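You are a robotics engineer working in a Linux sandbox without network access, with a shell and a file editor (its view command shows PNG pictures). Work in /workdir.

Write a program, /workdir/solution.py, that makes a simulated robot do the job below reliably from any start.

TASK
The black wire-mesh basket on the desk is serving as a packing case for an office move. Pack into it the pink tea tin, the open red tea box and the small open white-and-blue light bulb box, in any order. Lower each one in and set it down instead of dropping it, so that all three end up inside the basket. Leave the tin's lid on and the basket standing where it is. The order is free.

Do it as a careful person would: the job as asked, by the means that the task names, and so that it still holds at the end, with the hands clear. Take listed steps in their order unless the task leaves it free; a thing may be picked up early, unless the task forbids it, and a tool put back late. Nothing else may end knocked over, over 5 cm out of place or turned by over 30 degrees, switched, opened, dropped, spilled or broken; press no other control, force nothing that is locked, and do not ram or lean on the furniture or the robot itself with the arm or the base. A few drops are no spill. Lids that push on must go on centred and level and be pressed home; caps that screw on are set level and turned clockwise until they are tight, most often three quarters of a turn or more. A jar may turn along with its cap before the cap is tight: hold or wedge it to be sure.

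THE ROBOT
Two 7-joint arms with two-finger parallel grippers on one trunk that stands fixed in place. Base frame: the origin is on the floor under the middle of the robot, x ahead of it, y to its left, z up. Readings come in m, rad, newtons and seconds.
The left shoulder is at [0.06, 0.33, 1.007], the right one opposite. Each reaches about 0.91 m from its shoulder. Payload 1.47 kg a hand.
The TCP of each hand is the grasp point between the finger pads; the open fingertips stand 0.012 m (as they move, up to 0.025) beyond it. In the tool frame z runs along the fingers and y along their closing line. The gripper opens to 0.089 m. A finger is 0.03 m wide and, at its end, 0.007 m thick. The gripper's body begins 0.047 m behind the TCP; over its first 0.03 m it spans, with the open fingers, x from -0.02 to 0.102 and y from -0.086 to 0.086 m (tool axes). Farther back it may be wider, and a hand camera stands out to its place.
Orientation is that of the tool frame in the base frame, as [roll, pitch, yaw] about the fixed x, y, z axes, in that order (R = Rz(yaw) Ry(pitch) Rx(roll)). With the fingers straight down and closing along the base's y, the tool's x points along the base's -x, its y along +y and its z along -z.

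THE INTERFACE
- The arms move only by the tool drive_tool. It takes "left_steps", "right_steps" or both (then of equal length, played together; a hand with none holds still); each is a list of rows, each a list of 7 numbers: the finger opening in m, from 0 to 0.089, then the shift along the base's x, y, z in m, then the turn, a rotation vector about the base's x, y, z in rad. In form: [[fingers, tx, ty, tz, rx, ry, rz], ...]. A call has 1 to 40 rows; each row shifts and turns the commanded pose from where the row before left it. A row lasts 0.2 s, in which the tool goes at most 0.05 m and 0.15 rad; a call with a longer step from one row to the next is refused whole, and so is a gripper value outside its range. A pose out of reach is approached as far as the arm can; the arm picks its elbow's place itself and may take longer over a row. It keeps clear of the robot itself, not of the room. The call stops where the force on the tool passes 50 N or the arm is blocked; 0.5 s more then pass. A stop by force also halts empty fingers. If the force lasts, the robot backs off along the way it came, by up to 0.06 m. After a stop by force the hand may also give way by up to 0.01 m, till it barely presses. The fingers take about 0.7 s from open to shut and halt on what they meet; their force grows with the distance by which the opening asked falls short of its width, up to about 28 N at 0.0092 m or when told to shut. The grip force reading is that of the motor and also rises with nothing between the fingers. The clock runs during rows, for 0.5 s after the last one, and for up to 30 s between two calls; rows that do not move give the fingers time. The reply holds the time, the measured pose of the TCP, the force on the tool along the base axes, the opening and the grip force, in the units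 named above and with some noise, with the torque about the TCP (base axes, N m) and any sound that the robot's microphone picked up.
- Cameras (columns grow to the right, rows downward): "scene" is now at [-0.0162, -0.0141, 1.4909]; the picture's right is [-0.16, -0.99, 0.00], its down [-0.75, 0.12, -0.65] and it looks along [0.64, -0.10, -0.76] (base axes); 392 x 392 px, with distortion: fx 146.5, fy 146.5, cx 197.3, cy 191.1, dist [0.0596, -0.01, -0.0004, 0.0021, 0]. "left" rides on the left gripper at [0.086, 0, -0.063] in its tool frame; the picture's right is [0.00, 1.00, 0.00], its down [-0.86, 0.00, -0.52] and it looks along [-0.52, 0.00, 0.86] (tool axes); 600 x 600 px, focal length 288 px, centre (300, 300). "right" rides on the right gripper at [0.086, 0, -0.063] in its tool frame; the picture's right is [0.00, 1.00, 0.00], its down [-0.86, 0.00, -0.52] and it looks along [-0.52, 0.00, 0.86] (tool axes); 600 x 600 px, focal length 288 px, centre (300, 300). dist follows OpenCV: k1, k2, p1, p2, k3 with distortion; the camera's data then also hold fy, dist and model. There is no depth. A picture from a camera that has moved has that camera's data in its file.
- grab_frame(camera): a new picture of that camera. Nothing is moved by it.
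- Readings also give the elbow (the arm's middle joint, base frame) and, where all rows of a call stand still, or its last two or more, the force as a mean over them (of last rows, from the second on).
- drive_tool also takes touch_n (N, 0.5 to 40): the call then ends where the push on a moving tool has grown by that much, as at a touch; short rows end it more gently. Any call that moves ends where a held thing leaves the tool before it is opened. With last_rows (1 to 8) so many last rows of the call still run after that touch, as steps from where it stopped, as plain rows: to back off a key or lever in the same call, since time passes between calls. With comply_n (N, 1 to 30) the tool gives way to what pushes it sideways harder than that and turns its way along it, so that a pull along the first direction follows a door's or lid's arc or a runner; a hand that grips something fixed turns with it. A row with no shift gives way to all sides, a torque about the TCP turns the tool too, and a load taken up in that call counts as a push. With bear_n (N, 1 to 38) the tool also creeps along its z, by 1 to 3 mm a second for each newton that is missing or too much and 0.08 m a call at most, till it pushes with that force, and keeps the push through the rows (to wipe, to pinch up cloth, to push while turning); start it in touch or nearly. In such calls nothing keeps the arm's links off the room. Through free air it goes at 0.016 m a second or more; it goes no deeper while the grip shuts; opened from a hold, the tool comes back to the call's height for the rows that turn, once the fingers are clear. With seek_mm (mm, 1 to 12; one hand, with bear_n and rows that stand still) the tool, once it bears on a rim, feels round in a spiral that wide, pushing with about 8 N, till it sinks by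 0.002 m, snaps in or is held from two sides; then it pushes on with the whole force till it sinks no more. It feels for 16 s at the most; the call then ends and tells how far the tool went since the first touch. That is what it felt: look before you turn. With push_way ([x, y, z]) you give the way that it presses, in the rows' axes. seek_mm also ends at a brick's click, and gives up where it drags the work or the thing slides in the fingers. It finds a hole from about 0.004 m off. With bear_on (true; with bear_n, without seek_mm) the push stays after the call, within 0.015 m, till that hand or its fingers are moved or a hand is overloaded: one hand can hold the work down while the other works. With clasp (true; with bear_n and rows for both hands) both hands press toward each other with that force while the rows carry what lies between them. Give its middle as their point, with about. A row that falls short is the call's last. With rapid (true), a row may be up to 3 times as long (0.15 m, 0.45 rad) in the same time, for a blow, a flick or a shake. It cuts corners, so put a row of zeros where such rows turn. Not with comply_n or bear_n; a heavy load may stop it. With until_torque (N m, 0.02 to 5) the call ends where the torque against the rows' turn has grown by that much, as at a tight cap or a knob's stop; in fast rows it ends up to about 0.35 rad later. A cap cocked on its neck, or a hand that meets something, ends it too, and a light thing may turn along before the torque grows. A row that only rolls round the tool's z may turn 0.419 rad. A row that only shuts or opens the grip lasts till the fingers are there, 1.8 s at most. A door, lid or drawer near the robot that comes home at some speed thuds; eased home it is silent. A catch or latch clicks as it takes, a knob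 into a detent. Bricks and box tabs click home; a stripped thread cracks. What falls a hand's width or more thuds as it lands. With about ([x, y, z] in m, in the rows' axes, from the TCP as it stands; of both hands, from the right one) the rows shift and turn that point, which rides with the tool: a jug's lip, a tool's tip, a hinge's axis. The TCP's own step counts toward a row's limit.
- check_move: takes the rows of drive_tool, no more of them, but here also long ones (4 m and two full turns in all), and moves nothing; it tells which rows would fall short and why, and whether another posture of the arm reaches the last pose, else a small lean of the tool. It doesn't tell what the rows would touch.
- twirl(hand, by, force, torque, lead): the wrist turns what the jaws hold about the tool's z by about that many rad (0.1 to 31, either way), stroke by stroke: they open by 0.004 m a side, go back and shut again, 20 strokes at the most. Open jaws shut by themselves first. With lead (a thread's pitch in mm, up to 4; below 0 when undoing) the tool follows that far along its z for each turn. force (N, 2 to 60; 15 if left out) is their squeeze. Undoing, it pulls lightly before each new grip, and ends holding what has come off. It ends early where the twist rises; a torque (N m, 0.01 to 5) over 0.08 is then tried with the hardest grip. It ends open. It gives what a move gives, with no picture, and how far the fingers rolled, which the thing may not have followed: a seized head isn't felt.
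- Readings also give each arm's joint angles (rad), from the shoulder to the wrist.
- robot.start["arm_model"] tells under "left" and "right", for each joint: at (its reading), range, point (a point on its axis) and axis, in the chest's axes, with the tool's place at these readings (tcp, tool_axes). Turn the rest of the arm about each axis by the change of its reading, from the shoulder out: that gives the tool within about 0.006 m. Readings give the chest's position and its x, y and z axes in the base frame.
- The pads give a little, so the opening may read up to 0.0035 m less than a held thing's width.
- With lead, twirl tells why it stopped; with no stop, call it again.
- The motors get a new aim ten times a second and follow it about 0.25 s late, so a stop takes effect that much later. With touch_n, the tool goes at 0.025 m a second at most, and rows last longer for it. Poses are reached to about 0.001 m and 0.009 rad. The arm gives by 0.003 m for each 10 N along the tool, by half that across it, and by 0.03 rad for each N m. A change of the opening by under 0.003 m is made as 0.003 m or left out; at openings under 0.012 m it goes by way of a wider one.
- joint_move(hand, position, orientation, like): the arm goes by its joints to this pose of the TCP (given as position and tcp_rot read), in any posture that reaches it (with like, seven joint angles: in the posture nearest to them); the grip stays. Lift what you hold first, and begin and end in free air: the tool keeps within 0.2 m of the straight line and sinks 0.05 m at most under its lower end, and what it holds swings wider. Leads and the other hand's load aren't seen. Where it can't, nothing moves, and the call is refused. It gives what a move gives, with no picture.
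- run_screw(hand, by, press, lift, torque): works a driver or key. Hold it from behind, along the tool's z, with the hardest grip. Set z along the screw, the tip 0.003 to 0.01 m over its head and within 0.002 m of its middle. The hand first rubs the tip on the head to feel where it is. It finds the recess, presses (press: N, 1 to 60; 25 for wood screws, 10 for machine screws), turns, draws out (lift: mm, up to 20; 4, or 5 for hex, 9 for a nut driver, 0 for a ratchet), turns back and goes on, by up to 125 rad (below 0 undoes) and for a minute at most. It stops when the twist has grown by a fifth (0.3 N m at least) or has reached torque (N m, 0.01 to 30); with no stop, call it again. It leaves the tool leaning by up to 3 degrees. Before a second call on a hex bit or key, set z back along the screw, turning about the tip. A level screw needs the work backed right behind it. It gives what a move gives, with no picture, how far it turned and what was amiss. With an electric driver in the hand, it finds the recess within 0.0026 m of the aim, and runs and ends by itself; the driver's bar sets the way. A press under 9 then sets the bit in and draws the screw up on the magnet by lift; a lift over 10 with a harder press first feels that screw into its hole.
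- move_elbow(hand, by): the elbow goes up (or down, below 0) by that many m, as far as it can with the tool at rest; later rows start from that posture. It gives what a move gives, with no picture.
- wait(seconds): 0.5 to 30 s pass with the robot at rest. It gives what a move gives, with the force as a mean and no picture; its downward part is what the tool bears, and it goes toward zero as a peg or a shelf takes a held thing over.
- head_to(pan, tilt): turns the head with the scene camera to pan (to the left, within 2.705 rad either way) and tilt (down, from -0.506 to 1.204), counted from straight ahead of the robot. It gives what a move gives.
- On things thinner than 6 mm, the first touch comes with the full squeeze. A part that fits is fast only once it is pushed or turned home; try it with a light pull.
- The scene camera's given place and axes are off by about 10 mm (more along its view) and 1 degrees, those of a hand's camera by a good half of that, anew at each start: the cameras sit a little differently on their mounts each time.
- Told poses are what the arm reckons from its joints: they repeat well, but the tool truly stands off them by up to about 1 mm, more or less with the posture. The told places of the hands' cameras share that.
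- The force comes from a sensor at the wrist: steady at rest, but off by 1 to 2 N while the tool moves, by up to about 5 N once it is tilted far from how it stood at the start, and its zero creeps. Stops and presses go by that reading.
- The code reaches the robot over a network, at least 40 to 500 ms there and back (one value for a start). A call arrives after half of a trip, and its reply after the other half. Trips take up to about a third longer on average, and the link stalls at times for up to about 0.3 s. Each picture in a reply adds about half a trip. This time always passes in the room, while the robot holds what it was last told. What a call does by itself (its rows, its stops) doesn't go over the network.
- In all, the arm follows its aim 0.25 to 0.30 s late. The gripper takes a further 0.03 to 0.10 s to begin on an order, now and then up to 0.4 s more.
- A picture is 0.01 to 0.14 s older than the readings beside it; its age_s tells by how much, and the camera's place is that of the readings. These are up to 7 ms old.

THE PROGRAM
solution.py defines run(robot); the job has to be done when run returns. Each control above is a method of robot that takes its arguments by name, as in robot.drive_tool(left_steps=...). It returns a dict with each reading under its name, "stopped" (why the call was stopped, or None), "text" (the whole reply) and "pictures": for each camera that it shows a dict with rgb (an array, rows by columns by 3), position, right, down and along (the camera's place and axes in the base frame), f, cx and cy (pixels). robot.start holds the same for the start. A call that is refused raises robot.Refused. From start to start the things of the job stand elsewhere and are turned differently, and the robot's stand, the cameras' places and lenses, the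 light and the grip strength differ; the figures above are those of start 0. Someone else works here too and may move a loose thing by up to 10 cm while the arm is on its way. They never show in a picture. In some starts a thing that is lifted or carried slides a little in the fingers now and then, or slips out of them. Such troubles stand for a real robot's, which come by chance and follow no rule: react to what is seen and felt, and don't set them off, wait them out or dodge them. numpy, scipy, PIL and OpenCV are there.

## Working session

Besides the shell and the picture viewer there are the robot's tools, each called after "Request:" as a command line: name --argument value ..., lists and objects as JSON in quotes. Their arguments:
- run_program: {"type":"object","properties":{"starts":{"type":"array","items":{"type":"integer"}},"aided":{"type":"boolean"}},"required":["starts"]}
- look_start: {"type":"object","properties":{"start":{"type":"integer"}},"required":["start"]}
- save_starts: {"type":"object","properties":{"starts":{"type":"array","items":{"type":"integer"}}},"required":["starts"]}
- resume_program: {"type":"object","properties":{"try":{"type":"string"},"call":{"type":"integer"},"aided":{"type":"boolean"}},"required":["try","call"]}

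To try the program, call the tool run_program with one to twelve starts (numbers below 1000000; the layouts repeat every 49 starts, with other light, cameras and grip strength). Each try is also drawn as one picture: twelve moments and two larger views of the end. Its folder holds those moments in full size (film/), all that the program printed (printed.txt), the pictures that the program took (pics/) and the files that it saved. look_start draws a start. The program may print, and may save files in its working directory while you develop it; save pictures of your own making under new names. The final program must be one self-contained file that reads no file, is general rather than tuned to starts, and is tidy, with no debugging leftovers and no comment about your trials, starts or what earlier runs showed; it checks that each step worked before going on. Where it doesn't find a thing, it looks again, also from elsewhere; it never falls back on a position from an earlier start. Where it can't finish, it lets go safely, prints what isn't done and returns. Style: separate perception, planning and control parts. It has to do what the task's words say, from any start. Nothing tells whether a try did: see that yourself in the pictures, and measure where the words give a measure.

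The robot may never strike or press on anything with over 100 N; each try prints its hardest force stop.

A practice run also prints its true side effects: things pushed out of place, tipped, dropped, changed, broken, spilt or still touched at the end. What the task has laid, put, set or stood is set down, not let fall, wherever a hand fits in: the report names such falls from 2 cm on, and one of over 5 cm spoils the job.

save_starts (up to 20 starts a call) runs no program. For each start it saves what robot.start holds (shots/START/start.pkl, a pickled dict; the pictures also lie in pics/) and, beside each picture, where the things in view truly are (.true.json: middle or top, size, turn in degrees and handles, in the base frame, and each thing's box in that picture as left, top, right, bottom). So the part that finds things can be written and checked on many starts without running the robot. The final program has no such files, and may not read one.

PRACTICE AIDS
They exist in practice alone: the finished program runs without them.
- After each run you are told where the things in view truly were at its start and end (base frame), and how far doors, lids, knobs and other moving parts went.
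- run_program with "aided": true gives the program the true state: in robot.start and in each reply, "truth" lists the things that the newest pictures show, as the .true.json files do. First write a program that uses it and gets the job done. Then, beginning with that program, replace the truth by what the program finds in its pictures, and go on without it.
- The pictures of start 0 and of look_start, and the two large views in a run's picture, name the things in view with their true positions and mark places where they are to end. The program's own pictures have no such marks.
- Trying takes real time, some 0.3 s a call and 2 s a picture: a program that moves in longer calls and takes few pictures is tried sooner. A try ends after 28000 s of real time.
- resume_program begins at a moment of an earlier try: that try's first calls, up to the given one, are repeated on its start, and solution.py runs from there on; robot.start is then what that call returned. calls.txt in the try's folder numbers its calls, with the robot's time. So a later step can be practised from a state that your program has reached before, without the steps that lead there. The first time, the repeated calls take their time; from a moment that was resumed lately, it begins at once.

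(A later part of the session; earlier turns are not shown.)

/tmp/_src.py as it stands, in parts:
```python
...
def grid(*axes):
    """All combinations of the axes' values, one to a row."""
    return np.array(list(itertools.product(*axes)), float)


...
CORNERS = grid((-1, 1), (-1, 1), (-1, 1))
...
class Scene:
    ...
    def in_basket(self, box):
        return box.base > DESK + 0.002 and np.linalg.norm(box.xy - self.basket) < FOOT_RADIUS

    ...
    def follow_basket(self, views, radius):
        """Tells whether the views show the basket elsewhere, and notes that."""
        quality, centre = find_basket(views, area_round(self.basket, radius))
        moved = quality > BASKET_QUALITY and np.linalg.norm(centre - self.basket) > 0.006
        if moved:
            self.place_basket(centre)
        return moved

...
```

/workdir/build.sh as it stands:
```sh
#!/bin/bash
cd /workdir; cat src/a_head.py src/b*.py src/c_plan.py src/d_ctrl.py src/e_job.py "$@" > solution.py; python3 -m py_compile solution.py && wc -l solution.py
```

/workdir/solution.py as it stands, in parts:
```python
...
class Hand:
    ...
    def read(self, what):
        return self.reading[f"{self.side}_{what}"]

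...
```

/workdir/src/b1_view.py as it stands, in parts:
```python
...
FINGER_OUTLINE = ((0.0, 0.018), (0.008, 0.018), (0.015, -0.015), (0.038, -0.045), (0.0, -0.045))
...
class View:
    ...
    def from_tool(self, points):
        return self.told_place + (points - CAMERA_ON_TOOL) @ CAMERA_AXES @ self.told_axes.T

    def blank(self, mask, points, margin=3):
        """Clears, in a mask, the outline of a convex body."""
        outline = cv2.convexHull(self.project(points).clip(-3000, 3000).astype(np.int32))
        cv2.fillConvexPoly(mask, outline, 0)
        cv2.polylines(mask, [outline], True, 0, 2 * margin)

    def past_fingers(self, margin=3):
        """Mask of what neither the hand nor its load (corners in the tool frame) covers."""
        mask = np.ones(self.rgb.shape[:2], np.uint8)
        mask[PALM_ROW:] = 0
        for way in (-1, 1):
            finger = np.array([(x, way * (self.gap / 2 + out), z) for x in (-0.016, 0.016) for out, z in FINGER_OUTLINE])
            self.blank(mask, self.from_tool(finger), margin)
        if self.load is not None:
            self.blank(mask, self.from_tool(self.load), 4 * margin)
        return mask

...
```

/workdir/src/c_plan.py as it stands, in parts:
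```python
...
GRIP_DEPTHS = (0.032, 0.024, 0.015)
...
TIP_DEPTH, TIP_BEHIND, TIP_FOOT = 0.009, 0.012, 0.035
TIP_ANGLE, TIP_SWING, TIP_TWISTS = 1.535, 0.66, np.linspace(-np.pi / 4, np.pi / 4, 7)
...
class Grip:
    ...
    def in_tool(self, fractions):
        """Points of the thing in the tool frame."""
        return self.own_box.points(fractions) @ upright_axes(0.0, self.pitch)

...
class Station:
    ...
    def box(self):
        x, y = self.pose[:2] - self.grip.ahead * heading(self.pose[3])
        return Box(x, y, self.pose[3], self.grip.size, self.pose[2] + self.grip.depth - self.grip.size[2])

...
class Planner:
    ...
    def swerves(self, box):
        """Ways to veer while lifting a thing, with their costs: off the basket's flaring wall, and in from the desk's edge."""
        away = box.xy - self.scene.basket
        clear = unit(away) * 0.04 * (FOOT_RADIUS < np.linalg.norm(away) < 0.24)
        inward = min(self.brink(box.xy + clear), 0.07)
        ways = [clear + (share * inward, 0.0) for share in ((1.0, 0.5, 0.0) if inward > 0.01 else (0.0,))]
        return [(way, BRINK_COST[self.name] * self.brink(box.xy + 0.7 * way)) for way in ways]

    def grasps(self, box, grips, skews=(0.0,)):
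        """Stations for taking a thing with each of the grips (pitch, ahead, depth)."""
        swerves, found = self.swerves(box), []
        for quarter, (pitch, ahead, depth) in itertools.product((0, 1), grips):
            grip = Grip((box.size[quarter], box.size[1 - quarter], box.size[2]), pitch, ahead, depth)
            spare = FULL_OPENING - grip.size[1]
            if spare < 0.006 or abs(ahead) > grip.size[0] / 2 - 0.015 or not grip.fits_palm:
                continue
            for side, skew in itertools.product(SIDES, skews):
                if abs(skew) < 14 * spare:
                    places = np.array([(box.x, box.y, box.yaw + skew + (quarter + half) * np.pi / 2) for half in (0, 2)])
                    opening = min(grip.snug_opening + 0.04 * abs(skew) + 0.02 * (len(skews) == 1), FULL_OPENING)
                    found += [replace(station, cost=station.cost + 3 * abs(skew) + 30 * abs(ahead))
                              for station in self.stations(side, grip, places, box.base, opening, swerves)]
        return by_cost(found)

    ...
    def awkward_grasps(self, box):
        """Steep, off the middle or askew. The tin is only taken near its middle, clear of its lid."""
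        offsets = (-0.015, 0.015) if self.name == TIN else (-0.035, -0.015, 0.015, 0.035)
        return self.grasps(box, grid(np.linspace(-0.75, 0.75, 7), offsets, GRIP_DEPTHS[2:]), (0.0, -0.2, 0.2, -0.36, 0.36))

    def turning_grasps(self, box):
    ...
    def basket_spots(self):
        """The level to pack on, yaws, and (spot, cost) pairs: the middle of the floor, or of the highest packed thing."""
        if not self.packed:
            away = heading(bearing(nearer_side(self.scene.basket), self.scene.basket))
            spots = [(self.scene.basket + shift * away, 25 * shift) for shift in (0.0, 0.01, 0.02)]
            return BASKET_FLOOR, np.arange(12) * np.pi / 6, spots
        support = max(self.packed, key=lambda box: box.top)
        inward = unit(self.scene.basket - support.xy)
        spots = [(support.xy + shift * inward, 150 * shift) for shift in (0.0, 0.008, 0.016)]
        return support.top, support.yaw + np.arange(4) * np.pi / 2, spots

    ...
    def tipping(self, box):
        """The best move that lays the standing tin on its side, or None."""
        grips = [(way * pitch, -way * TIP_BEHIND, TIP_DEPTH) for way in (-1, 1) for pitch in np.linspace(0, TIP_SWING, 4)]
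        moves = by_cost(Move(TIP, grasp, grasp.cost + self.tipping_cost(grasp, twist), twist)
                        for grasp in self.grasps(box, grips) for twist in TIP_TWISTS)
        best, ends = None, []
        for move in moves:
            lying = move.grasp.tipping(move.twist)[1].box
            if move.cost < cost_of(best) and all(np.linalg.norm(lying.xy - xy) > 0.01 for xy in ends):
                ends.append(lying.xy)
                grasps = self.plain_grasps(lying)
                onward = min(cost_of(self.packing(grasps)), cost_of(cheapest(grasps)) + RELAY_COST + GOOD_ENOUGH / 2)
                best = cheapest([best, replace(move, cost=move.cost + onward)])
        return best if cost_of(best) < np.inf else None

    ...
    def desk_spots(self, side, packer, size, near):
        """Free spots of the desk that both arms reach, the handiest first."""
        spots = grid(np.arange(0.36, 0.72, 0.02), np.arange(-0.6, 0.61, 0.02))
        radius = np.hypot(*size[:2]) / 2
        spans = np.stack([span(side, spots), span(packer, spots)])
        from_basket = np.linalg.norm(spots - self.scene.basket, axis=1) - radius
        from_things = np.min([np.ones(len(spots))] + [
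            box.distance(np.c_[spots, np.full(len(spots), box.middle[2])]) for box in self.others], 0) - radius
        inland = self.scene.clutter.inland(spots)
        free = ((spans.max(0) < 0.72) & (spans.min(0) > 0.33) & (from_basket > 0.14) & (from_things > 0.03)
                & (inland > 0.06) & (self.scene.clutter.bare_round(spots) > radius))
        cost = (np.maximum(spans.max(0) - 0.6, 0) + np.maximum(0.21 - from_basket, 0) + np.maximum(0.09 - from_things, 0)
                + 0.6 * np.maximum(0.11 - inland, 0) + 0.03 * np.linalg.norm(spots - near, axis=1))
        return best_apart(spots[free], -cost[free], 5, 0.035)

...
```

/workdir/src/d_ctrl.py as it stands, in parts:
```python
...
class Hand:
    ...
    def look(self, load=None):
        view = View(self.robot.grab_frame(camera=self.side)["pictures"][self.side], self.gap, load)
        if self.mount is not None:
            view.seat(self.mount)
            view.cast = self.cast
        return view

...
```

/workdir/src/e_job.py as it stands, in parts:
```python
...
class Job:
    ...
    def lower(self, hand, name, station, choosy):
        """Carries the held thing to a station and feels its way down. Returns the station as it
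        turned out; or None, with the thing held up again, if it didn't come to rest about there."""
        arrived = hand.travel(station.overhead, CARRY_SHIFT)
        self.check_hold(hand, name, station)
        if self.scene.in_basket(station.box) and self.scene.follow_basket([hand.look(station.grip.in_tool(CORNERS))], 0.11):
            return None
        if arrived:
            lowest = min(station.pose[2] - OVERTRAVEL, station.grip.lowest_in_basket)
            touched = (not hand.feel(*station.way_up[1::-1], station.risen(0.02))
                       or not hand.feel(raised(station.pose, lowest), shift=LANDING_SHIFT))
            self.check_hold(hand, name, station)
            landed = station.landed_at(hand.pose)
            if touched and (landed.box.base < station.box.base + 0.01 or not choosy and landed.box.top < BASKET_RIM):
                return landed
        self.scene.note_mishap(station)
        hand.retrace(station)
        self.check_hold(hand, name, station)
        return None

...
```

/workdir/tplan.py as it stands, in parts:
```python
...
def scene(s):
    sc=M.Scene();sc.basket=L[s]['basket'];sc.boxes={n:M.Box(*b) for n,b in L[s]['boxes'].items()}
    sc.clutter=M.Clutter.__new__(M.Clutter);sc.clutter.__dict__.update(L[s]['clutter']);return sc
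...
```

```bash
cd /workdir && cat src/b3_find.py src/b4_scene.py src/dev.py
```

```text
WORK_AREA = ((0.34, 0.86), (-0.85, 0.85))


def area_round(xy, radius):
    return tuple((max(middle - radius, low), min(middle + radius, high))
                 for middle, (low, high) in zip(xy, WORK_AREA))


def within(area, xy):
    return all(low <= value <= high for value, (low, high) in zip(xy, area))


def best_apart(places, scores, count, spacing=0.03):
    """The best-scoring places that are not next to a better one."""
    chosen = []
    while len(chosen) < count and len(places):
        chosen.append(places[np.argmax(scores)])
        far = np.linalg.norm(places[:, :2] - chosen[-1][:2], axis=1) > spacing
        places, scores = places[far], scores[far]
    return chosen


def resting_sizes(name):
    """A thing's edges for each face that it can rest on, its own foot first."""
    long, short, high = SIZE[name]
    return list(dict.fromkeys([(long, short, high), (max(long, high), min(long, high), short), (high, short, long)]))


def looks_like(name, colours):
    solid, pink, red, views = colours.T
    own = {TIN: pink > 0.15, TEA: (red > 0.025) & (pink < 0.25), BULB: (pink < 0.12) & (red < 0.04)}[name]
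    return own & (solid > 0.72) & (views > 0.9)


def candidates(name, views, area, base, known, basket):
    """Fits (quality, box) of a thing on a level within an area, over all its resting faces."""
    cells = plane_points(area, 0.01, 0.0).reshape(-1, 3)
    inside = np.linalg.norm(cells[:, :2] - basket, axis=1) - FOOT_RADIUS
    cells = cells[inside > 0.025 if base == DESK else inside < -0.02]
    for box in known:
        cells = cells[box.distance(cells + [0, 0, base + 0.03]) > 0.02]
    if not len(cells):
        return []
    overview = [Evidence(view, np.r_[view.place[:2] + 0.15, base], basket=basket) for view in views]
    found = []
    for size in resting_sizes(name):
        outline = Outline(name, size, base)
        slim = Outline(name, (min(size[:2]) * 0.8,) * 2 + size[2:], base)
        spots = cells[slim.colours(overview, cells)[:, 0] > 0.6]
        period = np.pi / 2 if size[0] == size[1] else np.pi
        yaws = np.arange(0, period, 0.018 / size[0])
        places = (spots[:, None] + yaws[:, None] * [0, 0, 1]).reshape(-1, 3)
        places = places[looks_like(name, outline.colours(overview, places))]
        if not len(places):
            continue
        match, sight = np.sum([outline.match(evidence, places, 0.004, 3) for evidence in overview], 0)
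        for place in best_apart(places, match / (sight + 1), 3):
            close = [Evidence(view, outline.box(place).middle, known, basket) for view in views]
            close = [evidence for evidence in close if outline.match(evidence, place[None], 0.004)[1] > 0.2]
            if close:
                place = outline.settle(close, place)
                quality, sight = outline.quality(close, place)
                if sight > 1.2 and looks_like(name, outline.colours(close, place[None])):
                    found.append((quality, outline.box(place)))
    return sorted(found, key=lambda fit: -fit[0])


def basket_match(evidence, centres, slack, count=48):
    """For each centre: how well the picture shows the basket's rim and foot, and the share in sight."""
    match, sight = 0.0, 0.0
    for radius, z, weight in BASKET_RINGS:
        points = ring(centres, radius, z, count)
        pixels = evidence.view.project(points)
        normals = unit((np.roll(pixels, 1, -2) - np.roll(pixels, -1, -2))[..., ::-1] * [1, -1])
        edge, _, visible = evidence.along(pixels, normals, slack)
        match, sight = match + weight * edge.mean(-1), sight + weight * visible.mean(-1)
    return match, sight


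BASKET_RINGS = ((0.129, BASKET_RIM - 0.002, 0.3), (0.124, BASKET_RIM - 0.002, 0.3), (0.1085, DESK + 0.027, 0.4))


def find_basket(views, area):
    """(quality, centre) of the best fit of the basket within an area."""
    evidences = [Evidence(view, np.r_[view.place[:2] + 0.1, BASKET_RIM - 0.1]) for view in views]
    centres = plane_points(area, 0.008).reshape(-1, 3)[:, :2]
    for stride in (0.004, 0.002, 0.001, 0.0005):
        match, sight = np.sum([basket_match(e, centres, max(stride, 0.001), 24 if stride > 0.002 else 96)
                               for e in evidences], 0)
        best = np.argmax(match)
        centre, quality = centres[best], match[best] / (sight[best] + 0.2)
        centres = centre + stride / 2 * grid(*[np.arange(-3, 4)] * 2)
    return quality, centre


def find_desk_edge(views):
    """(x at y = 0, slope) of the desk's near edge."""
    evidences = [Evidence(view, np.r_[view.place[:2], DESK]) for view in views]
    lines = grid(np.arange(0.28, 0.52, 0.003), np.arange(-0.15, 0.151, 0.006))
    y = np.linspace(-0.7, 0.7, 36)
    points = np.stack(np.broadcast_arrays(lines[:, :1] + lines[:, 1:] * y, y, DESK), -1)
    score = 0.0
    for evidence in evidences:
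        pixels = evidence.view.project(points)
        normals = unit(np.gradient(pixels, axis=1)[..., ::-1] * [1, -1])
        normals *= np.sign(((evidence.view.project(points + [0.01, 0, 0]) - pixels) * normals).sum(-1, keepdims=True))
        edge, step, _ = evidence.along(pixels, normals, 0.003)
        score = score + (edge + step).sum(1)
    return lines[np.argmax(score)]


class Clutter:
    """How high the rest of the desk's things stand: all space through which no view saw wood.
    Dim wood tells nothing, as it may be a reflection on something glossy."""
    AREA, STEP = ((0.30, 0.98), (-0.95, 0.95)), 0.01

    def __init__(self, views, basket, boxes):
        self.edge = find_desk_edge(views)
        levels = np.arange(DESK, BASKET_RIM, 0.02)
        points = np.stack([plane_points(self.AREA, self.STEP, z) for z in levels])
        clear, covered = np.zeros((2, *points.shape[:-1]), bool)
        for view in views:
            mask = Evidence(view, np.r_[basket, DESK], basket=basket).mask
            view.blank(mask, ring(basket, FOOT_RADIUS + 0.012, DESK + 0.015, 24))
            for box in boxes:
                view.blank(mask, box.points(CORNERS))
            pixels = view.project(points)
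            landing = view.place + (points - view.place) * (view.place[2] - DESK) / (view.place[2] - points[..., 2:])
            telling = (pick(mask, pixels) > 0) & (self.inland(landing) > 0.01)
            solid, brightness = (pick(blur(layer, 1.5), pixels) for layer in (view.colours[..., 0], view.tones[0]))
            wood = telling & (solid < 0.6)
            clear |= wood & (brightness > np.median(brightness[0][wood[0]]) - 0.4)
            covered |= telling & ~wood
        taken = np.cumprod(covered & ~clear, axis=0)
        self.height = DESK + 0.02 * ndimage.maximum_filter(ndimage.median_filter(taken.sum(0), 3), 3)
        self.margin = self.STEP * ndimage.distance_transform_edt(taken[0] == 0)

    def inland(self, points):
        """How far points lie beyond the desk's near edge."""
        return points[..., 0] - self.edge[0] - self.edge[1] * points[..., 1]

    def lookup(self, table, points):
        cells = [(points[..., i] - self.AREA[i][0]) / self.STEP for i in (0, 1)]
        return ndimage.map_coordinates(table, cells, order=1, mode="nearest")

    def dip(self, points):
        """How deep points lie under the top of the clutter."""
        return np.maximum(self.lookup(self.height, points) + 0.01 - points[..., 2], 0)

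    def bare_round(self, spots):
        """Radius of the bare desk round each spot."""
        return self.lookup(self.margin, spots)


SURE_QUALITY, FAIR_QUALITY, BASKET_QUALITY, LEAST_QUALITY, GLIMPSE_QUALITY = 0.88, 0.70, 0.55, 0.48, 0.38
SAME_PLACE = 0.015


class Scene:
    """What is known of the desk: the basket's centre, a box for each thing that was found, and the clutter."""

    def __init__(self):
        self.basket, self.clutter = None, None
        self.boxes = {}
        self.lookalikes = {}
        self.mishaps = []

    def in_basket(self, box):
        return box.base > DESK + 0.002 and np.linalg.norm(box.xy - self.basket) < FOOT_RADIUS

    def is_covered(self, box):
        return self.in_basket(box) and any(other.base > box.top - 0.02 for other in self.boxes.values())

    def others(self, name):
        return [box for other, box in self.boxes.items() if other != name]

    def note_mishap(self, station):
        self.mishaps.append(station)

    def mishaps_near(self, side, pose):
        return sum(station.side == side and np.all(np.abs(station.pose - pose) < (0.012, 0.012, 0.02, 0.3, 0.1))
                   for station in self.mishaps)

    def survey(self, views, least):
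        """Takes in views of the whole desk."""
        quality, centre = find_basket(views, WORK_AREA)
        if quality > BASKET_QUALITY:
            self.place_basket(centre)
            self.review(views, WORK_AREA, least)
            self.clutter = self.clutter or Clutter(views, self.basket, self.boxes.values())

    def place_basket(self, centre):
        """Notes where the basket stands; its contents are taken to have gone along."""
        for name, box in self.boxes.items():
            if self.in_basket(box):
                x, y = box.xy + centre - self.basket
                self.boxes[name] = replace(box, x=x, y=y)
        self.basket = centre

    def follow_basket(self, views, radius):
        """Tells whether the views show the basket elsewhere, and notes that."""
        quality, centre = find_basket(views, area_round(self.basket, radius))
        moved = quality > BASKET_QUALITY and np.linalg.norm(centre - self.basket) > 0.006
        if moved:
            self.place_basket(centre)
        return moved

    def review(self, views, area, least):
        """Checks the things known within an area against new views, and seeks there those that are missing.
        A packed thing that the views don't show may just be covered, and is kept."""
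        doubtful = [name for name, box in list(self.boxes.items())
                    if within(area, box.xy) and not self.is_covered(box) and not self.refit(name, views)]
        self.boxes = {name: box for name, box in self.boxes.items() if name not in doubtful or self.in_basket(box)}
        for name in (TIN, TEA, BULB):
            if name not in self.boxes:
                self.seek(name, views, area, least)
            elif name in doubtful:
                self.seek(name, views, area_round(self.basket, FOOT_RADIUS), least)

    def seek(self, name, views, area, least):
        """Seeks a thing on the desk and, once it has been seen before, in the basket."""
        others = self.others(name)
        levels = [DESK]
        if name in self.lookalikes:
            levels += [BASKET_FLOOR] + [box.top for box in others if self.in_basket(box)]
        fits = [(quality - 0.2 * any(np.linalg.norm(box.xy - xy) < 0.03 for xy in self.lookalikes.get(name, ())), box)
                for base in levels for quality, box in candidates(name, views, area, base, others, self.basket)]
        quality, best = max(fits, key=lambda fit: fit[0], default=(0.0, None))
        if quality >= least:
            self.boxes[name] = best
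            self.lookalikes.setdefault(name, [box.xy for _, box in fits if np.linalg.norm(box.xy - best.xy) > 0.12])

    def fitting(self, name, views):
        """A known thing's outline, the views' evidence about it, and its place."""
        box = self.boxes[name]
        evidences = [Evidence(view, box.middle, self.others(name), self.basket) for view in views]
        return Outline(name, box.size, box.base), evidences, np.array([box.x, box.y, box.yaw])

    def glimpses(self, name, views):
        """Whether close views, which hold only a part of a thing, agree with its known place."""
        outline, evidences, known = self.fitting(name, views)
        return outline.quality(evidences, outline.settle(evidences, known, (0.002, 0.001)))[0] > GLIMPSE_QUALITY

    def locate(self, name, views):
        """Where the views best show a thing near its known place: box, distance from that place, quality."""
        outline, evidences, known = self.fitting(name, views)
        place = outline.settle(evidences, known)
        steps = np.arange(-0.11, 0.111, 0.004)
        around = place + grid(steps, steps, (0,))
        rival = outline.settle(evidences, around[np.argmax(outline.support(evidences, around, 0.003, 4))])
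        here, there = outline.support(evidences, np.array([place, rival]), 0.001, 16)
        place = rival if there > here + 0.1 else place
        return outline.box(place), np.linalg.norm((place - known)[:2]), outline.quality(evidences, place)[0]

    def refit(self, name, views, leeway=SAME_PLACE):
        """Brings a thing's box up to date, if the views show it about where it was thought to be."""
        box, distance, quality = self.locate(name, views)
        confirmed = distance < leeway and quality > LEAST_QUALITY
        if confirmed:
            self.boxes[name] = box
        return confirmed

    def moved_neighbour(self, name, views):
        """The name of a thing on the desk near this one that the views clearly show out of its place, or None."""
        for other, box in self.boxes.items():
            if other != name and not self.in_basket(box) and np.linalg.norm(box.xy - self.boxes[name].xy) < 0.3:
                _, distance, quality = self.locate(other, views)
                if distance > SAME_PLACE and quality > SURE_QUALITY:
                    return other
        return None


# ---- development recorder
import pickle, traceback, time as _time
class Recorder:
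    def __init__(s, robot):
        s.r = robot; s.start = robot.start; s.Refused = robot.Refused; s.log = [('start', {}, s.strip(robot.start))]; s.t = 0; s.truth = {}
    def strip(s, r):
        r = dict(r)
        if 'pictures' in r: r['pictures'] = {c: {k: v for k, v in p.items() if k != 'rgb'} for c, p in r['pictures'].items()}
        return r
    def __getattr__(s, n):
        def f(**k):
            r = getattr(s.r, n)(**k); s.log.append((n, k, s.strip(r))); s.t = r.get('time') or s.t
            if 'truth' in r and n == 'grab_frame': s.truth.update({t['name']: t for t in r['truth']})
            if n == 'joint_move': note('UNWIND', k['hand'], np.round(s.log[-2][2].get(k['hand'] + '_joint angles', 0), 2), '->', np.round(r[k['hand'] + '_joint angles'], 2))
            if r.get('stopped') and 'changed by as much' not in r['stopped']: note('STOP', r['stopped'][:150])
            for l in r.get('text', '').split('\n'):
                if l.startswith('heard') or 'short' in l: note(l[:200])
            return r
        return f
def note(*a): print(f'{REC.t:6.1f} #{len(REC.log)-1}', *a, file=DEV)
def show(x):
    if isinstance(x, Box): return f'Box({x.x:.3f},{x.y:.3f},{np.degrees(x.yaw):.0f},h{x.size[2]},b{x.base:.3f})'
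    if isinstance(x, Station): return f'{x.side}{np.round(x.pose,3)} d{x.grip.depth:.4f} a{x.grip.ahead:.3f} cost{x.cost:.1f}'
    if isinstance(x, Move): return f'{x.kind} tw{x.twist:.2f} c{x.cost:.1f} '+show(x.grasp)
    if isinstance(x, Hand): return f'{x.side}@{np.round(x.position,3)} gap{x.gap}'
    if isinstance(x, (list, tuple)): return '[' + ','.join(map(show, x)) + ']'
    if isinstance(x, View): return 'v'
    if isinstance(x, (float, np.ndarray)): return str(np.round(x, 3))
    return str(x)
def err(sc, n):
    if n not in sc.boxes: return 'nobox'
    b = sc.boxes[n]; t = REC.truth.get(n)
    return show(b) + (f" err{np.round((b.xy-t['centre'][:2])*1000)} tilt{t['tilt']} z{t['centre'][2]}" if t else '')
def trace(cls, name, after=None):
    f = getattr(cls, name)
    def g(self, *a, **k):
        r = f(self, *a, **k); note(name, show([x for x in a if not isinstance(x, list)]), '->', show(r), after(self, *a) if after else ''); return r
    setattr(cls, name, g)
trace(Scene, 'refit', lambda s, n, *a: err(s, n)); trace(Scene, 'seek', lambda s, n, *a: err(s, n)); trace(Scene, 'survey', lambda s, *a: show(s.basket))
trace(Scene, 'follow_basket', lambda s, *a: show(s.basket)); trace(Job, 'next_move'); trace(Job, 'lower'); trace(Job, 'close_on'); trace(Job, 'tip'); trace(Scene, 'locate'); trace(Job, 'put_back'); trace(Scene, 'glimpses')
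_cand = candidates
def candidates(*a):
    r = _cand(*a); note('  cand', a[0], round(a[3], 3), show(r[:4])); return r
_sb = Setback.__init__
def _init(s, what, spot): note('SETBACK', what, show(spot)); _sb(s, what, spot)
Setback.__init__ = _init
_run = run
def run(robot):
    global REC, DEV
    REC = Recorder(robot); DEV = open('dev.txt', 'w', buffering=1)
    try: _run(REC)
    except Exception: print(traceback.format_exc()[-900:])
    finally: pickle.dump(REC.log, open('log.pkl', 'wb'))
```

```bash
cd /workdir && ./build.sh && cat > tunused.py <<'EOF'
import ast, re, collections
src = open('solution.py').read()
tree = ast.parse(src)
defs = []
for n in ast.walk(tree):
    if isinstance(n, (ast.FunctionDef, ast.ClassDef)): defs.append(n.name)
for n in tree.body:
    if isinstance(n, ast.Assign):
        for t in ast.walk(n.targets[0]):
            if isinstance(t, ast.Name): defs.append(t.id)
    if isinstance(n, (ast.Import, ast.ImportFrom)):
        defs += [a.asname or a.name for a in n.names]
uses = collections.Counter()
for n in ast.walk(tree):
    if isinstance(n, ast.Name) and isinstance(n.ctx, ast.Load): uses[n.id] += 1
    if isinstance(n, ast.Attribute) and isinstance(n.ctx, ast.Load): uses[n.attr] += 1
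print('unused', [d for d in defs if not uses[d]])
print('attrs', {n.attr for n in ast.walk(tree) if isinstance(n, ast.Attribute) and isinstance(n.ctx, ast.Store) and not uses[n.attr]})
for f in ast.walk(tree):
    if isinstance(f, ast.FunctionDef):
        st = {n.id for n in ast.walk(f) if isinstance(n, ast.Name) and isinstance(n.ctx, ast.Store)} | {a.arg for a in f.args.args}
        ld = {n.id for n in ast.walk(f) if isinstance(n, ast.Name) and isinstance(n.ctx, ast.Load)}
        if st - ld - {'_', 'self'}: print(f.name, st - ld - {'_', 'self'})
print('long', [(i + 1, len(l)) for i, l in enumerate(src.split('\n')) if len(l) > 120])
EOF
python3 tunused.py; cat tout.py; cat tslip.py
```

```text
1542 solution.py
unused []
attrs set()
long [(177, 121), (987, 127), (1004, 121), (1016, 123), (1030, 122), (1071, 122), (1101, 121), (1438, 124)]
import pickle,glob,sys,numpy as np
for f in sorted(glob.glob('runs/*/log.pkl')):
    run=f.split('/')[1]
    if not any(run.startswith(p) for p in sys.argv[1:]): continue
    L=pickle.load(open(f,'rb'));T={};t0=p0=None
    for i,(n,k,r) in enumerate(L):
        if n in('grab_frame','start'): T.update({t['name']:t for t in r.get('truth',[])})
        if n!='drive_tool': continue
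        s='left' if 'left_steps' in k else 'right';rows=np.array(k[s+'_steps'])
        if not rows[:,1:].any(): t0=r['time'];p0=np.array(r[s+'_position'])
        if 'left the tool' in (r['stopped'] or ''):
            name=min(('tea tin','tea box','light bulb box'),key=lambda m:np.linalg.norm(np.array(T[m]['centre'][:2])-p0[:2]) if T[m]['centre'][2]<1.0 else 0)
            after=[t for n2,k2,r2 in L[i:i+10] if n2=='grab_frame' for t in r2.get('truth',[]) if t['name']==name]
            p=np.array(r[s+'_position']);print(run,name,f"t {r['time']-t0:.1f} rise {p[2]-p0[2]:.2f} side {np.linalg.norm((p-p0)[:2]):.2f}",after and f"-> {np.linalg.norm(np.array(after[0]['centre'][:2])-p[:2]):.2f} away tilt {after[0]['tilt']} z {after[0]['centre'][2]}")
import glob,re,sys
for f in sorted(glob.glob('/workdir/runs/*/dev.txt')):
    run=f.split('/')[-2]
    if not any(run.startswith(p) for p in sys.argv[1:]): continue
    out=[]
    for l in open(f):
        m=re.search(r'lower \[.*gap([\d.]+),([a-z ]+),.*? d([\d.]+) a.*\] -> (None|.* d(-?[\d.e-]+) a)',l)
        if m: out.append(f"{m[2].split()[-1 if 'tin' in m[2] else -2]}{'L' if 'tin' in m[2] and float(m[1])<0.078 else ''}:"+('none' if m[4]=='None' else f"{(float(m[3])-float(m[5]))*1000:.0f}"))
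        m=re.search(r'SETBACK the (.*) slipped',l)
        if m: out.append(m[1].split()[-1 if 'tin' in m[1] else -2]+':OUT')
        if 'heard: pop' in l: out.append('POP')
    print(run,' '.join(out))
```

```bash
cd /workdir && cp -r src old/src_v5 && python3 - <<'EOF'
import re
def sub(f, a, b):
    s = open(f).read(); assert s.count(a) == 1, (f, a, s.count(a)); open(f, 'w').write(s.replace(a, b))
sub('src/b1_view.py', """            finger = np.array([(x, way * (self.gap / 2 + out), z) for x in (-0.016, 0.016) for out, z in FINGER_OUTLINE])
            self.blank(mask, self.from_tool(finger), margin)""",
"""            finger = [(x, way * (self.gap / 2 + out), z) for x in (-0.016, 0.016) for out, z in FINGER_OUTLINE]
            self.blank(mask, self.from_tool(np.array(finger)), margin)""")
sub('src/c_plan.py', '"""Ways to veer while lifting a thing, with their costs: off the basket\'s flaring wall, and in from the desk\'s edge."""',
 '"""Ways to veer while lifting a thing, with their costs: off the basket\'s wall, in from the desk\'s edge."""')
sub('src/c_plan.py', """                    places = np.array([(box.x, box.y, box.yaw + skew + (quarter + half) * np.pi / 2) for half in (0, 2)])
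""", """                    yaw = box.yaw + skew + quarter * np.pi / 2
                    places = grid((box.x,), (box.y,), (yaw, yaw + np.pi))
""")
sub('src/c_plan.py', """        return self.grasps(box, grid(np.linspace(-0.75, 0.75, 7), offsets, GRIP_DEPTHS[2:]), (0.0, -0.2, 0.2, -0.36, 0.36))
""", """        grips = grid(np.linspace(-0.75, 0.75, 7), offsets, GRIP_DEPTHS[2:])
        return self.grasps(box, grips, skews=(0.0, -0.2, 0.2, -0.36, 0.36))
""")
sub('src/c_plan.py', '"""The level to pack on, yaws, and (spot, cost) pairs: the middle of the floor, or of the highest packed thing."""',
 '"""The level to pack on, yaws, and (spot, cost) pairs near the middle of the floor or of the topmost thing."""')
sub('src/c_plan.py', """        grips = [(way * pitch, -way * TIP_BEHIND, TIP_DEPTH) for way in (-1, 1) for pitch in np.linspace(0, TIP_SWING, 4)]
""", """        pitches = np.linspace(0, TIP_SWING, 4)
        grips = [(way * pitch, -way * TIP_BEHIND, TIP_DEPTH) for way in (-1, 1) for pitch in pitches]
""")
sub('src/c_plan.py', """        cost = (np.maximum(spans.max(0) - 0.6, 0) + np.maximum(0.21 - from_basket, 0) + np.maximum(0.09 - from_things, 0)
                + 0.6 * np.maximum(0.11 - inland, 0) + 0.03 * np.linalg.norm(spots - near, axis=1))
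""", """        drawbacks = (spans.max(0) - 0.6, 0.21 - from_basket, 0.09 - from_things, 0.6 * (0.11 - inland),
                     0.03 * np.linalg.norm(spots - near, axis=1))
        cost = np.maximum(drawbacks, 0).sum(0)
""")
sub('src/e_job.py', """        if self.scene.in_basket(station.box) and self.scene.follow_basket([hand.look(station.grip.in_tool(CORNERS))], 0.11):
            return None
""", """        load = station.grip.in_tool(CORNERS)
        if self.scene.in_basket(station.box) and self.scene.follow_basket([hand.look(load)], 0.11):
            return None
""")
EOF
./build.sh && python3 tunused.py; python3 tout.py 02 03 | awk '{print}' | tail -70; ./build.sh src/dev.py
```

```text
1547 solution.py
unused []
attrs set()
long []
020_start10 tea tin t 1.7 rise 0.11 side 0.03 -> 0.04 away tilt 88 z 0.789
020_start10 tea tin t 1.6 rise 0.11 side 0.04 -> 0.06 away tilt 88 z 0.789
020_start12 tea tin t 1.7 rise 0.11 side 0.00 -> 0.00 away tilt 88 z 0.789
020_start25 tea tin t 2.1 rise 0.15 side 0.00 -> 0.06 away tilt 88 z 0.789
020_start25 tea tin t 2.0 rise 0.11 side 0.04 -> 0.04 away tilt 88 z 0.789
020_start31 tea tin t 2.4 rise 0.21 side 0.00 -> 0.09 away tilt 88 z 0.789
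020_start4 tea box t 2.8 rise 0.25 side 0.00 -> 0.00 away tilt 0 z 0.789
020_start4 tea box t 1.8 rise 0.10 side 0.00 -> 0.00 away tilt 0 z 0.789
021_start1 tea tin t 2.2 rise 0.18 side 0.00 -> 0.07 away tilt 88 z 0.789
021_start11 tea box t 3.6 rise 0.39 side 0.00 -> 0.00 away tilt 0 z 0.789
021_start11 tea box t 5.7 rise 0.39 side 0.24 -> 0.05 away tilt 0 z 0.789
021_start13 tea box t 3.6 rise 0.39 side 0.00 -> 0.00 away tilt 0 z 0.789
021_start13 tea box t 6.8 rise 0.39 side 0.34 -> 0.05 away tilt 0 z 0.789
021_start15 tea tin t 2.0 rise 0.11 side 0.00 -> 0.00 away tilt 88 z 0.789
021_start2 tea box t 3.0 rise 0.36 side 0.00 -> 0.00 away tilt 0 z 0.789
021_start8 tea tin t 2.3 rise 0.17 side 0.04 -> 0.07 away tilt 88 z 0.039
022_start4 tea tin t 1.9 rise 0.12 side 0.00 -> 0.04 away tilt 88 z 0.789
022_start8 tea tin t 1.7 rise 0.11 side 0.00 -> 0.02 away tilt 88 z 0.789
022_start8 tea tin t 1.4 rise 0.10 side 0.00 -> 0.01 away tilt 88 z 0.789
023_start30 tea tin t 2.2 rise 0.12 side 0.00 -> 0.03 away tilt 88 z 0.789
023_start30 tea box t 3.5 rise 0.36 side 0.04 -> 0.00 away tilt 0 z 0.789
024_start199 tea box t 2.2 rise 0.23 side 0.04 -> 0.00 away tilt 0 z 0.789
024_start36 tea box t 2.8 rise 0.29 side 0.02 -> 0.00 away tilt 0 z 0.789
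024_start399 tea box t 3.3 rise 0.39 side 0.07 -> 0.00 away tilt 0 z 0.789
024_start399 tea box t 2.4 rise 0.26 side 0.00 -> 0.00 away tilt 0 z 0.789
024_start399 tea box t 4.9 rise 0.39 side 0.15 -> 0.05 away tilt 0 z 0.789
024_start399 tea box t 22.4 rise 0.28 side 0.04 -> 0.02 away tilt 0 z 0.789
024_start49 tea box t 6.1 rise 0.39 side 0.22 -> 0.04 away tilt 0 z 0.789
027_start399 tea tin t 1.8 rise 0.14 side 0.00 -> 0.04 away tilt 88 z 0.789
027_start399 tea tin t 1.8 rise 0.11 side 0.02 -> 0.01 away tilt 88 z 0.789
027_start491 tea tin t 2.2 rise 0.18 side 0.00 -> 0.07 away tilt 88 z 0.789
027_start491 tea box t 7.2 rise 0.40 side 0.19 -> 0.01 away tilt 0 z 0.789
027_start492 tea tin t 2.1 rise 0.19 side 0.00 -> 0.08 away tilt 88 z 0.789
027_start496 tea tin t 1.9 rise 0.12 side 0.00 -> 0.02 away tilt 88 z 0.789
027_start496 tea box t 3.2 rise 0.35 side 0.00 -> 0.13 away tilt 90 z 0.783
027_start496 tea box t 2.1 rise 0.17 side 0.00 -> 0.02 away tilt 0 z 0.789
027_start496 tea box t 9.9 rise 0.34 side 0.27 -> 0.00 away tilt 0 z 0.789
027_start496 tea box t 3.0 rise 0.30 side 0.03 -> 0.00 away tilt 0 z 0.789
027_start496 tea box t 2.3 rise 0.20 side 0.00 -> 0.00 away tilt 0 z 0.789
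027_start496 tea box t 2.9 rise 0.28 side 0.00 -> 0.00 away tilt 0 z 0.789
027_start501 tea box t 2.7 rise 0.28 side 0.00 -> 0.00 away tilt 0 z 0.789
028_start505 tea box t 4.1 rise 0.39 side 0.07 -> 0.01 away tilt 0 z 0.789
028_start507 tea tin t 2.1 rise 0.19 side 0.05 -> 0.02 away tilt 88 z 0.789
028_start507 tea box t 3.6 rise 0.39 side 0.00 -> 0.07 away tilt 2 z 0.792
028_start509 tea box t 17.3 rise 0.18 side 0.25 -> 0.00 away tilt 0 z 0.789
028_start512 tea box t 2.2 rise 0.17 side 0.05 -> 0.01 away tilt 0 z 0.789
028_start512 tea box t 3.0 rise 0.34 side 0.01 -> 0.01 away tilt 0 z 0.789
028_start512 tea box t 5.1 rise 0.39 side 0.14 -> 0.07 away tilt 0 z 0.789
029_start515 tea tin t 1.9 rise 0.13 side 0.00 -> 0.05 away tilt 88 z 0.789
029_start515 tea box t 2.7 rise 0.25 side 0.00 -> 0.00 away tilt 0 z 0.789
029_start515 tea box t 3.3 rise 0.36 side 0.00 -> 0.00 away tilt 0 z 0.789
029_start517 tea tin t 2.7 rise 0.25 side 0.05 -> 0.04 away tilt 0 z 0.806
029_start517 tea tin t 2.1 rise 0.19 side 0.00 -> 0.08 away tilt 88 z 0.789
029_start521 tea tin t 3.2 rise 0.33 side 0.00 -> 0.29 away tilt 88 z 0.789
029_start521 tea tin t 2.3 rise 0.15 side 0.00 -> 0.04 away tilt 88 z 0.789
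029_start525 tea box t 3.0 rise 0.29 side 0.07 -> 0.00 away tilt 0 z 0.789
030_start526 tea box t 3.7 rise 0.38 side 0.03 -> 0.05 away tilt 0 z 0.789
030_start526 tea box t 2.7 rise 0.26 side 0.05 -> 0.01 away tilt 0 z 0.789
030_start526 tea box t 1.5 rise 0.10 side 0.00 -> 0.00 away tilt 0 z 0.789
030_start529 tea box t 4.2 rise 0.39 side 0.07 -> 0.08 away tilt 90 z 0.783
030_start539 tea box t 4.0 rise 0.39 side 0.07 -> 0.00 away tilt 0 z 0.789
030_start539 tea box t 5.1 rise 0.39 side 0.19 -> 0.04 away tilt 0 z 0.789
030_start540 tea tin t 2.1 rise 0.16 side 0.00 -> 0.01 away tilt 88 z 0.789
030_start546 tea box t 2.6 rise 0.26 side 0.06 -> 0.00 away tilt 0 z 0.789
030_start567 tea box t 3.3 rise 0.38 side 0.03 -> 0.00 away tilt 0 z 0.789
030_start570 tea box t 3.7 rise 0.39 side 0.06 -> 0.00 away tilt 0 z 0.789
030_start570 tea box t 2.6 rise 0.30 side 0.00 -> 0.01 away tilt 0 z 0.789
1602 solution.py
```

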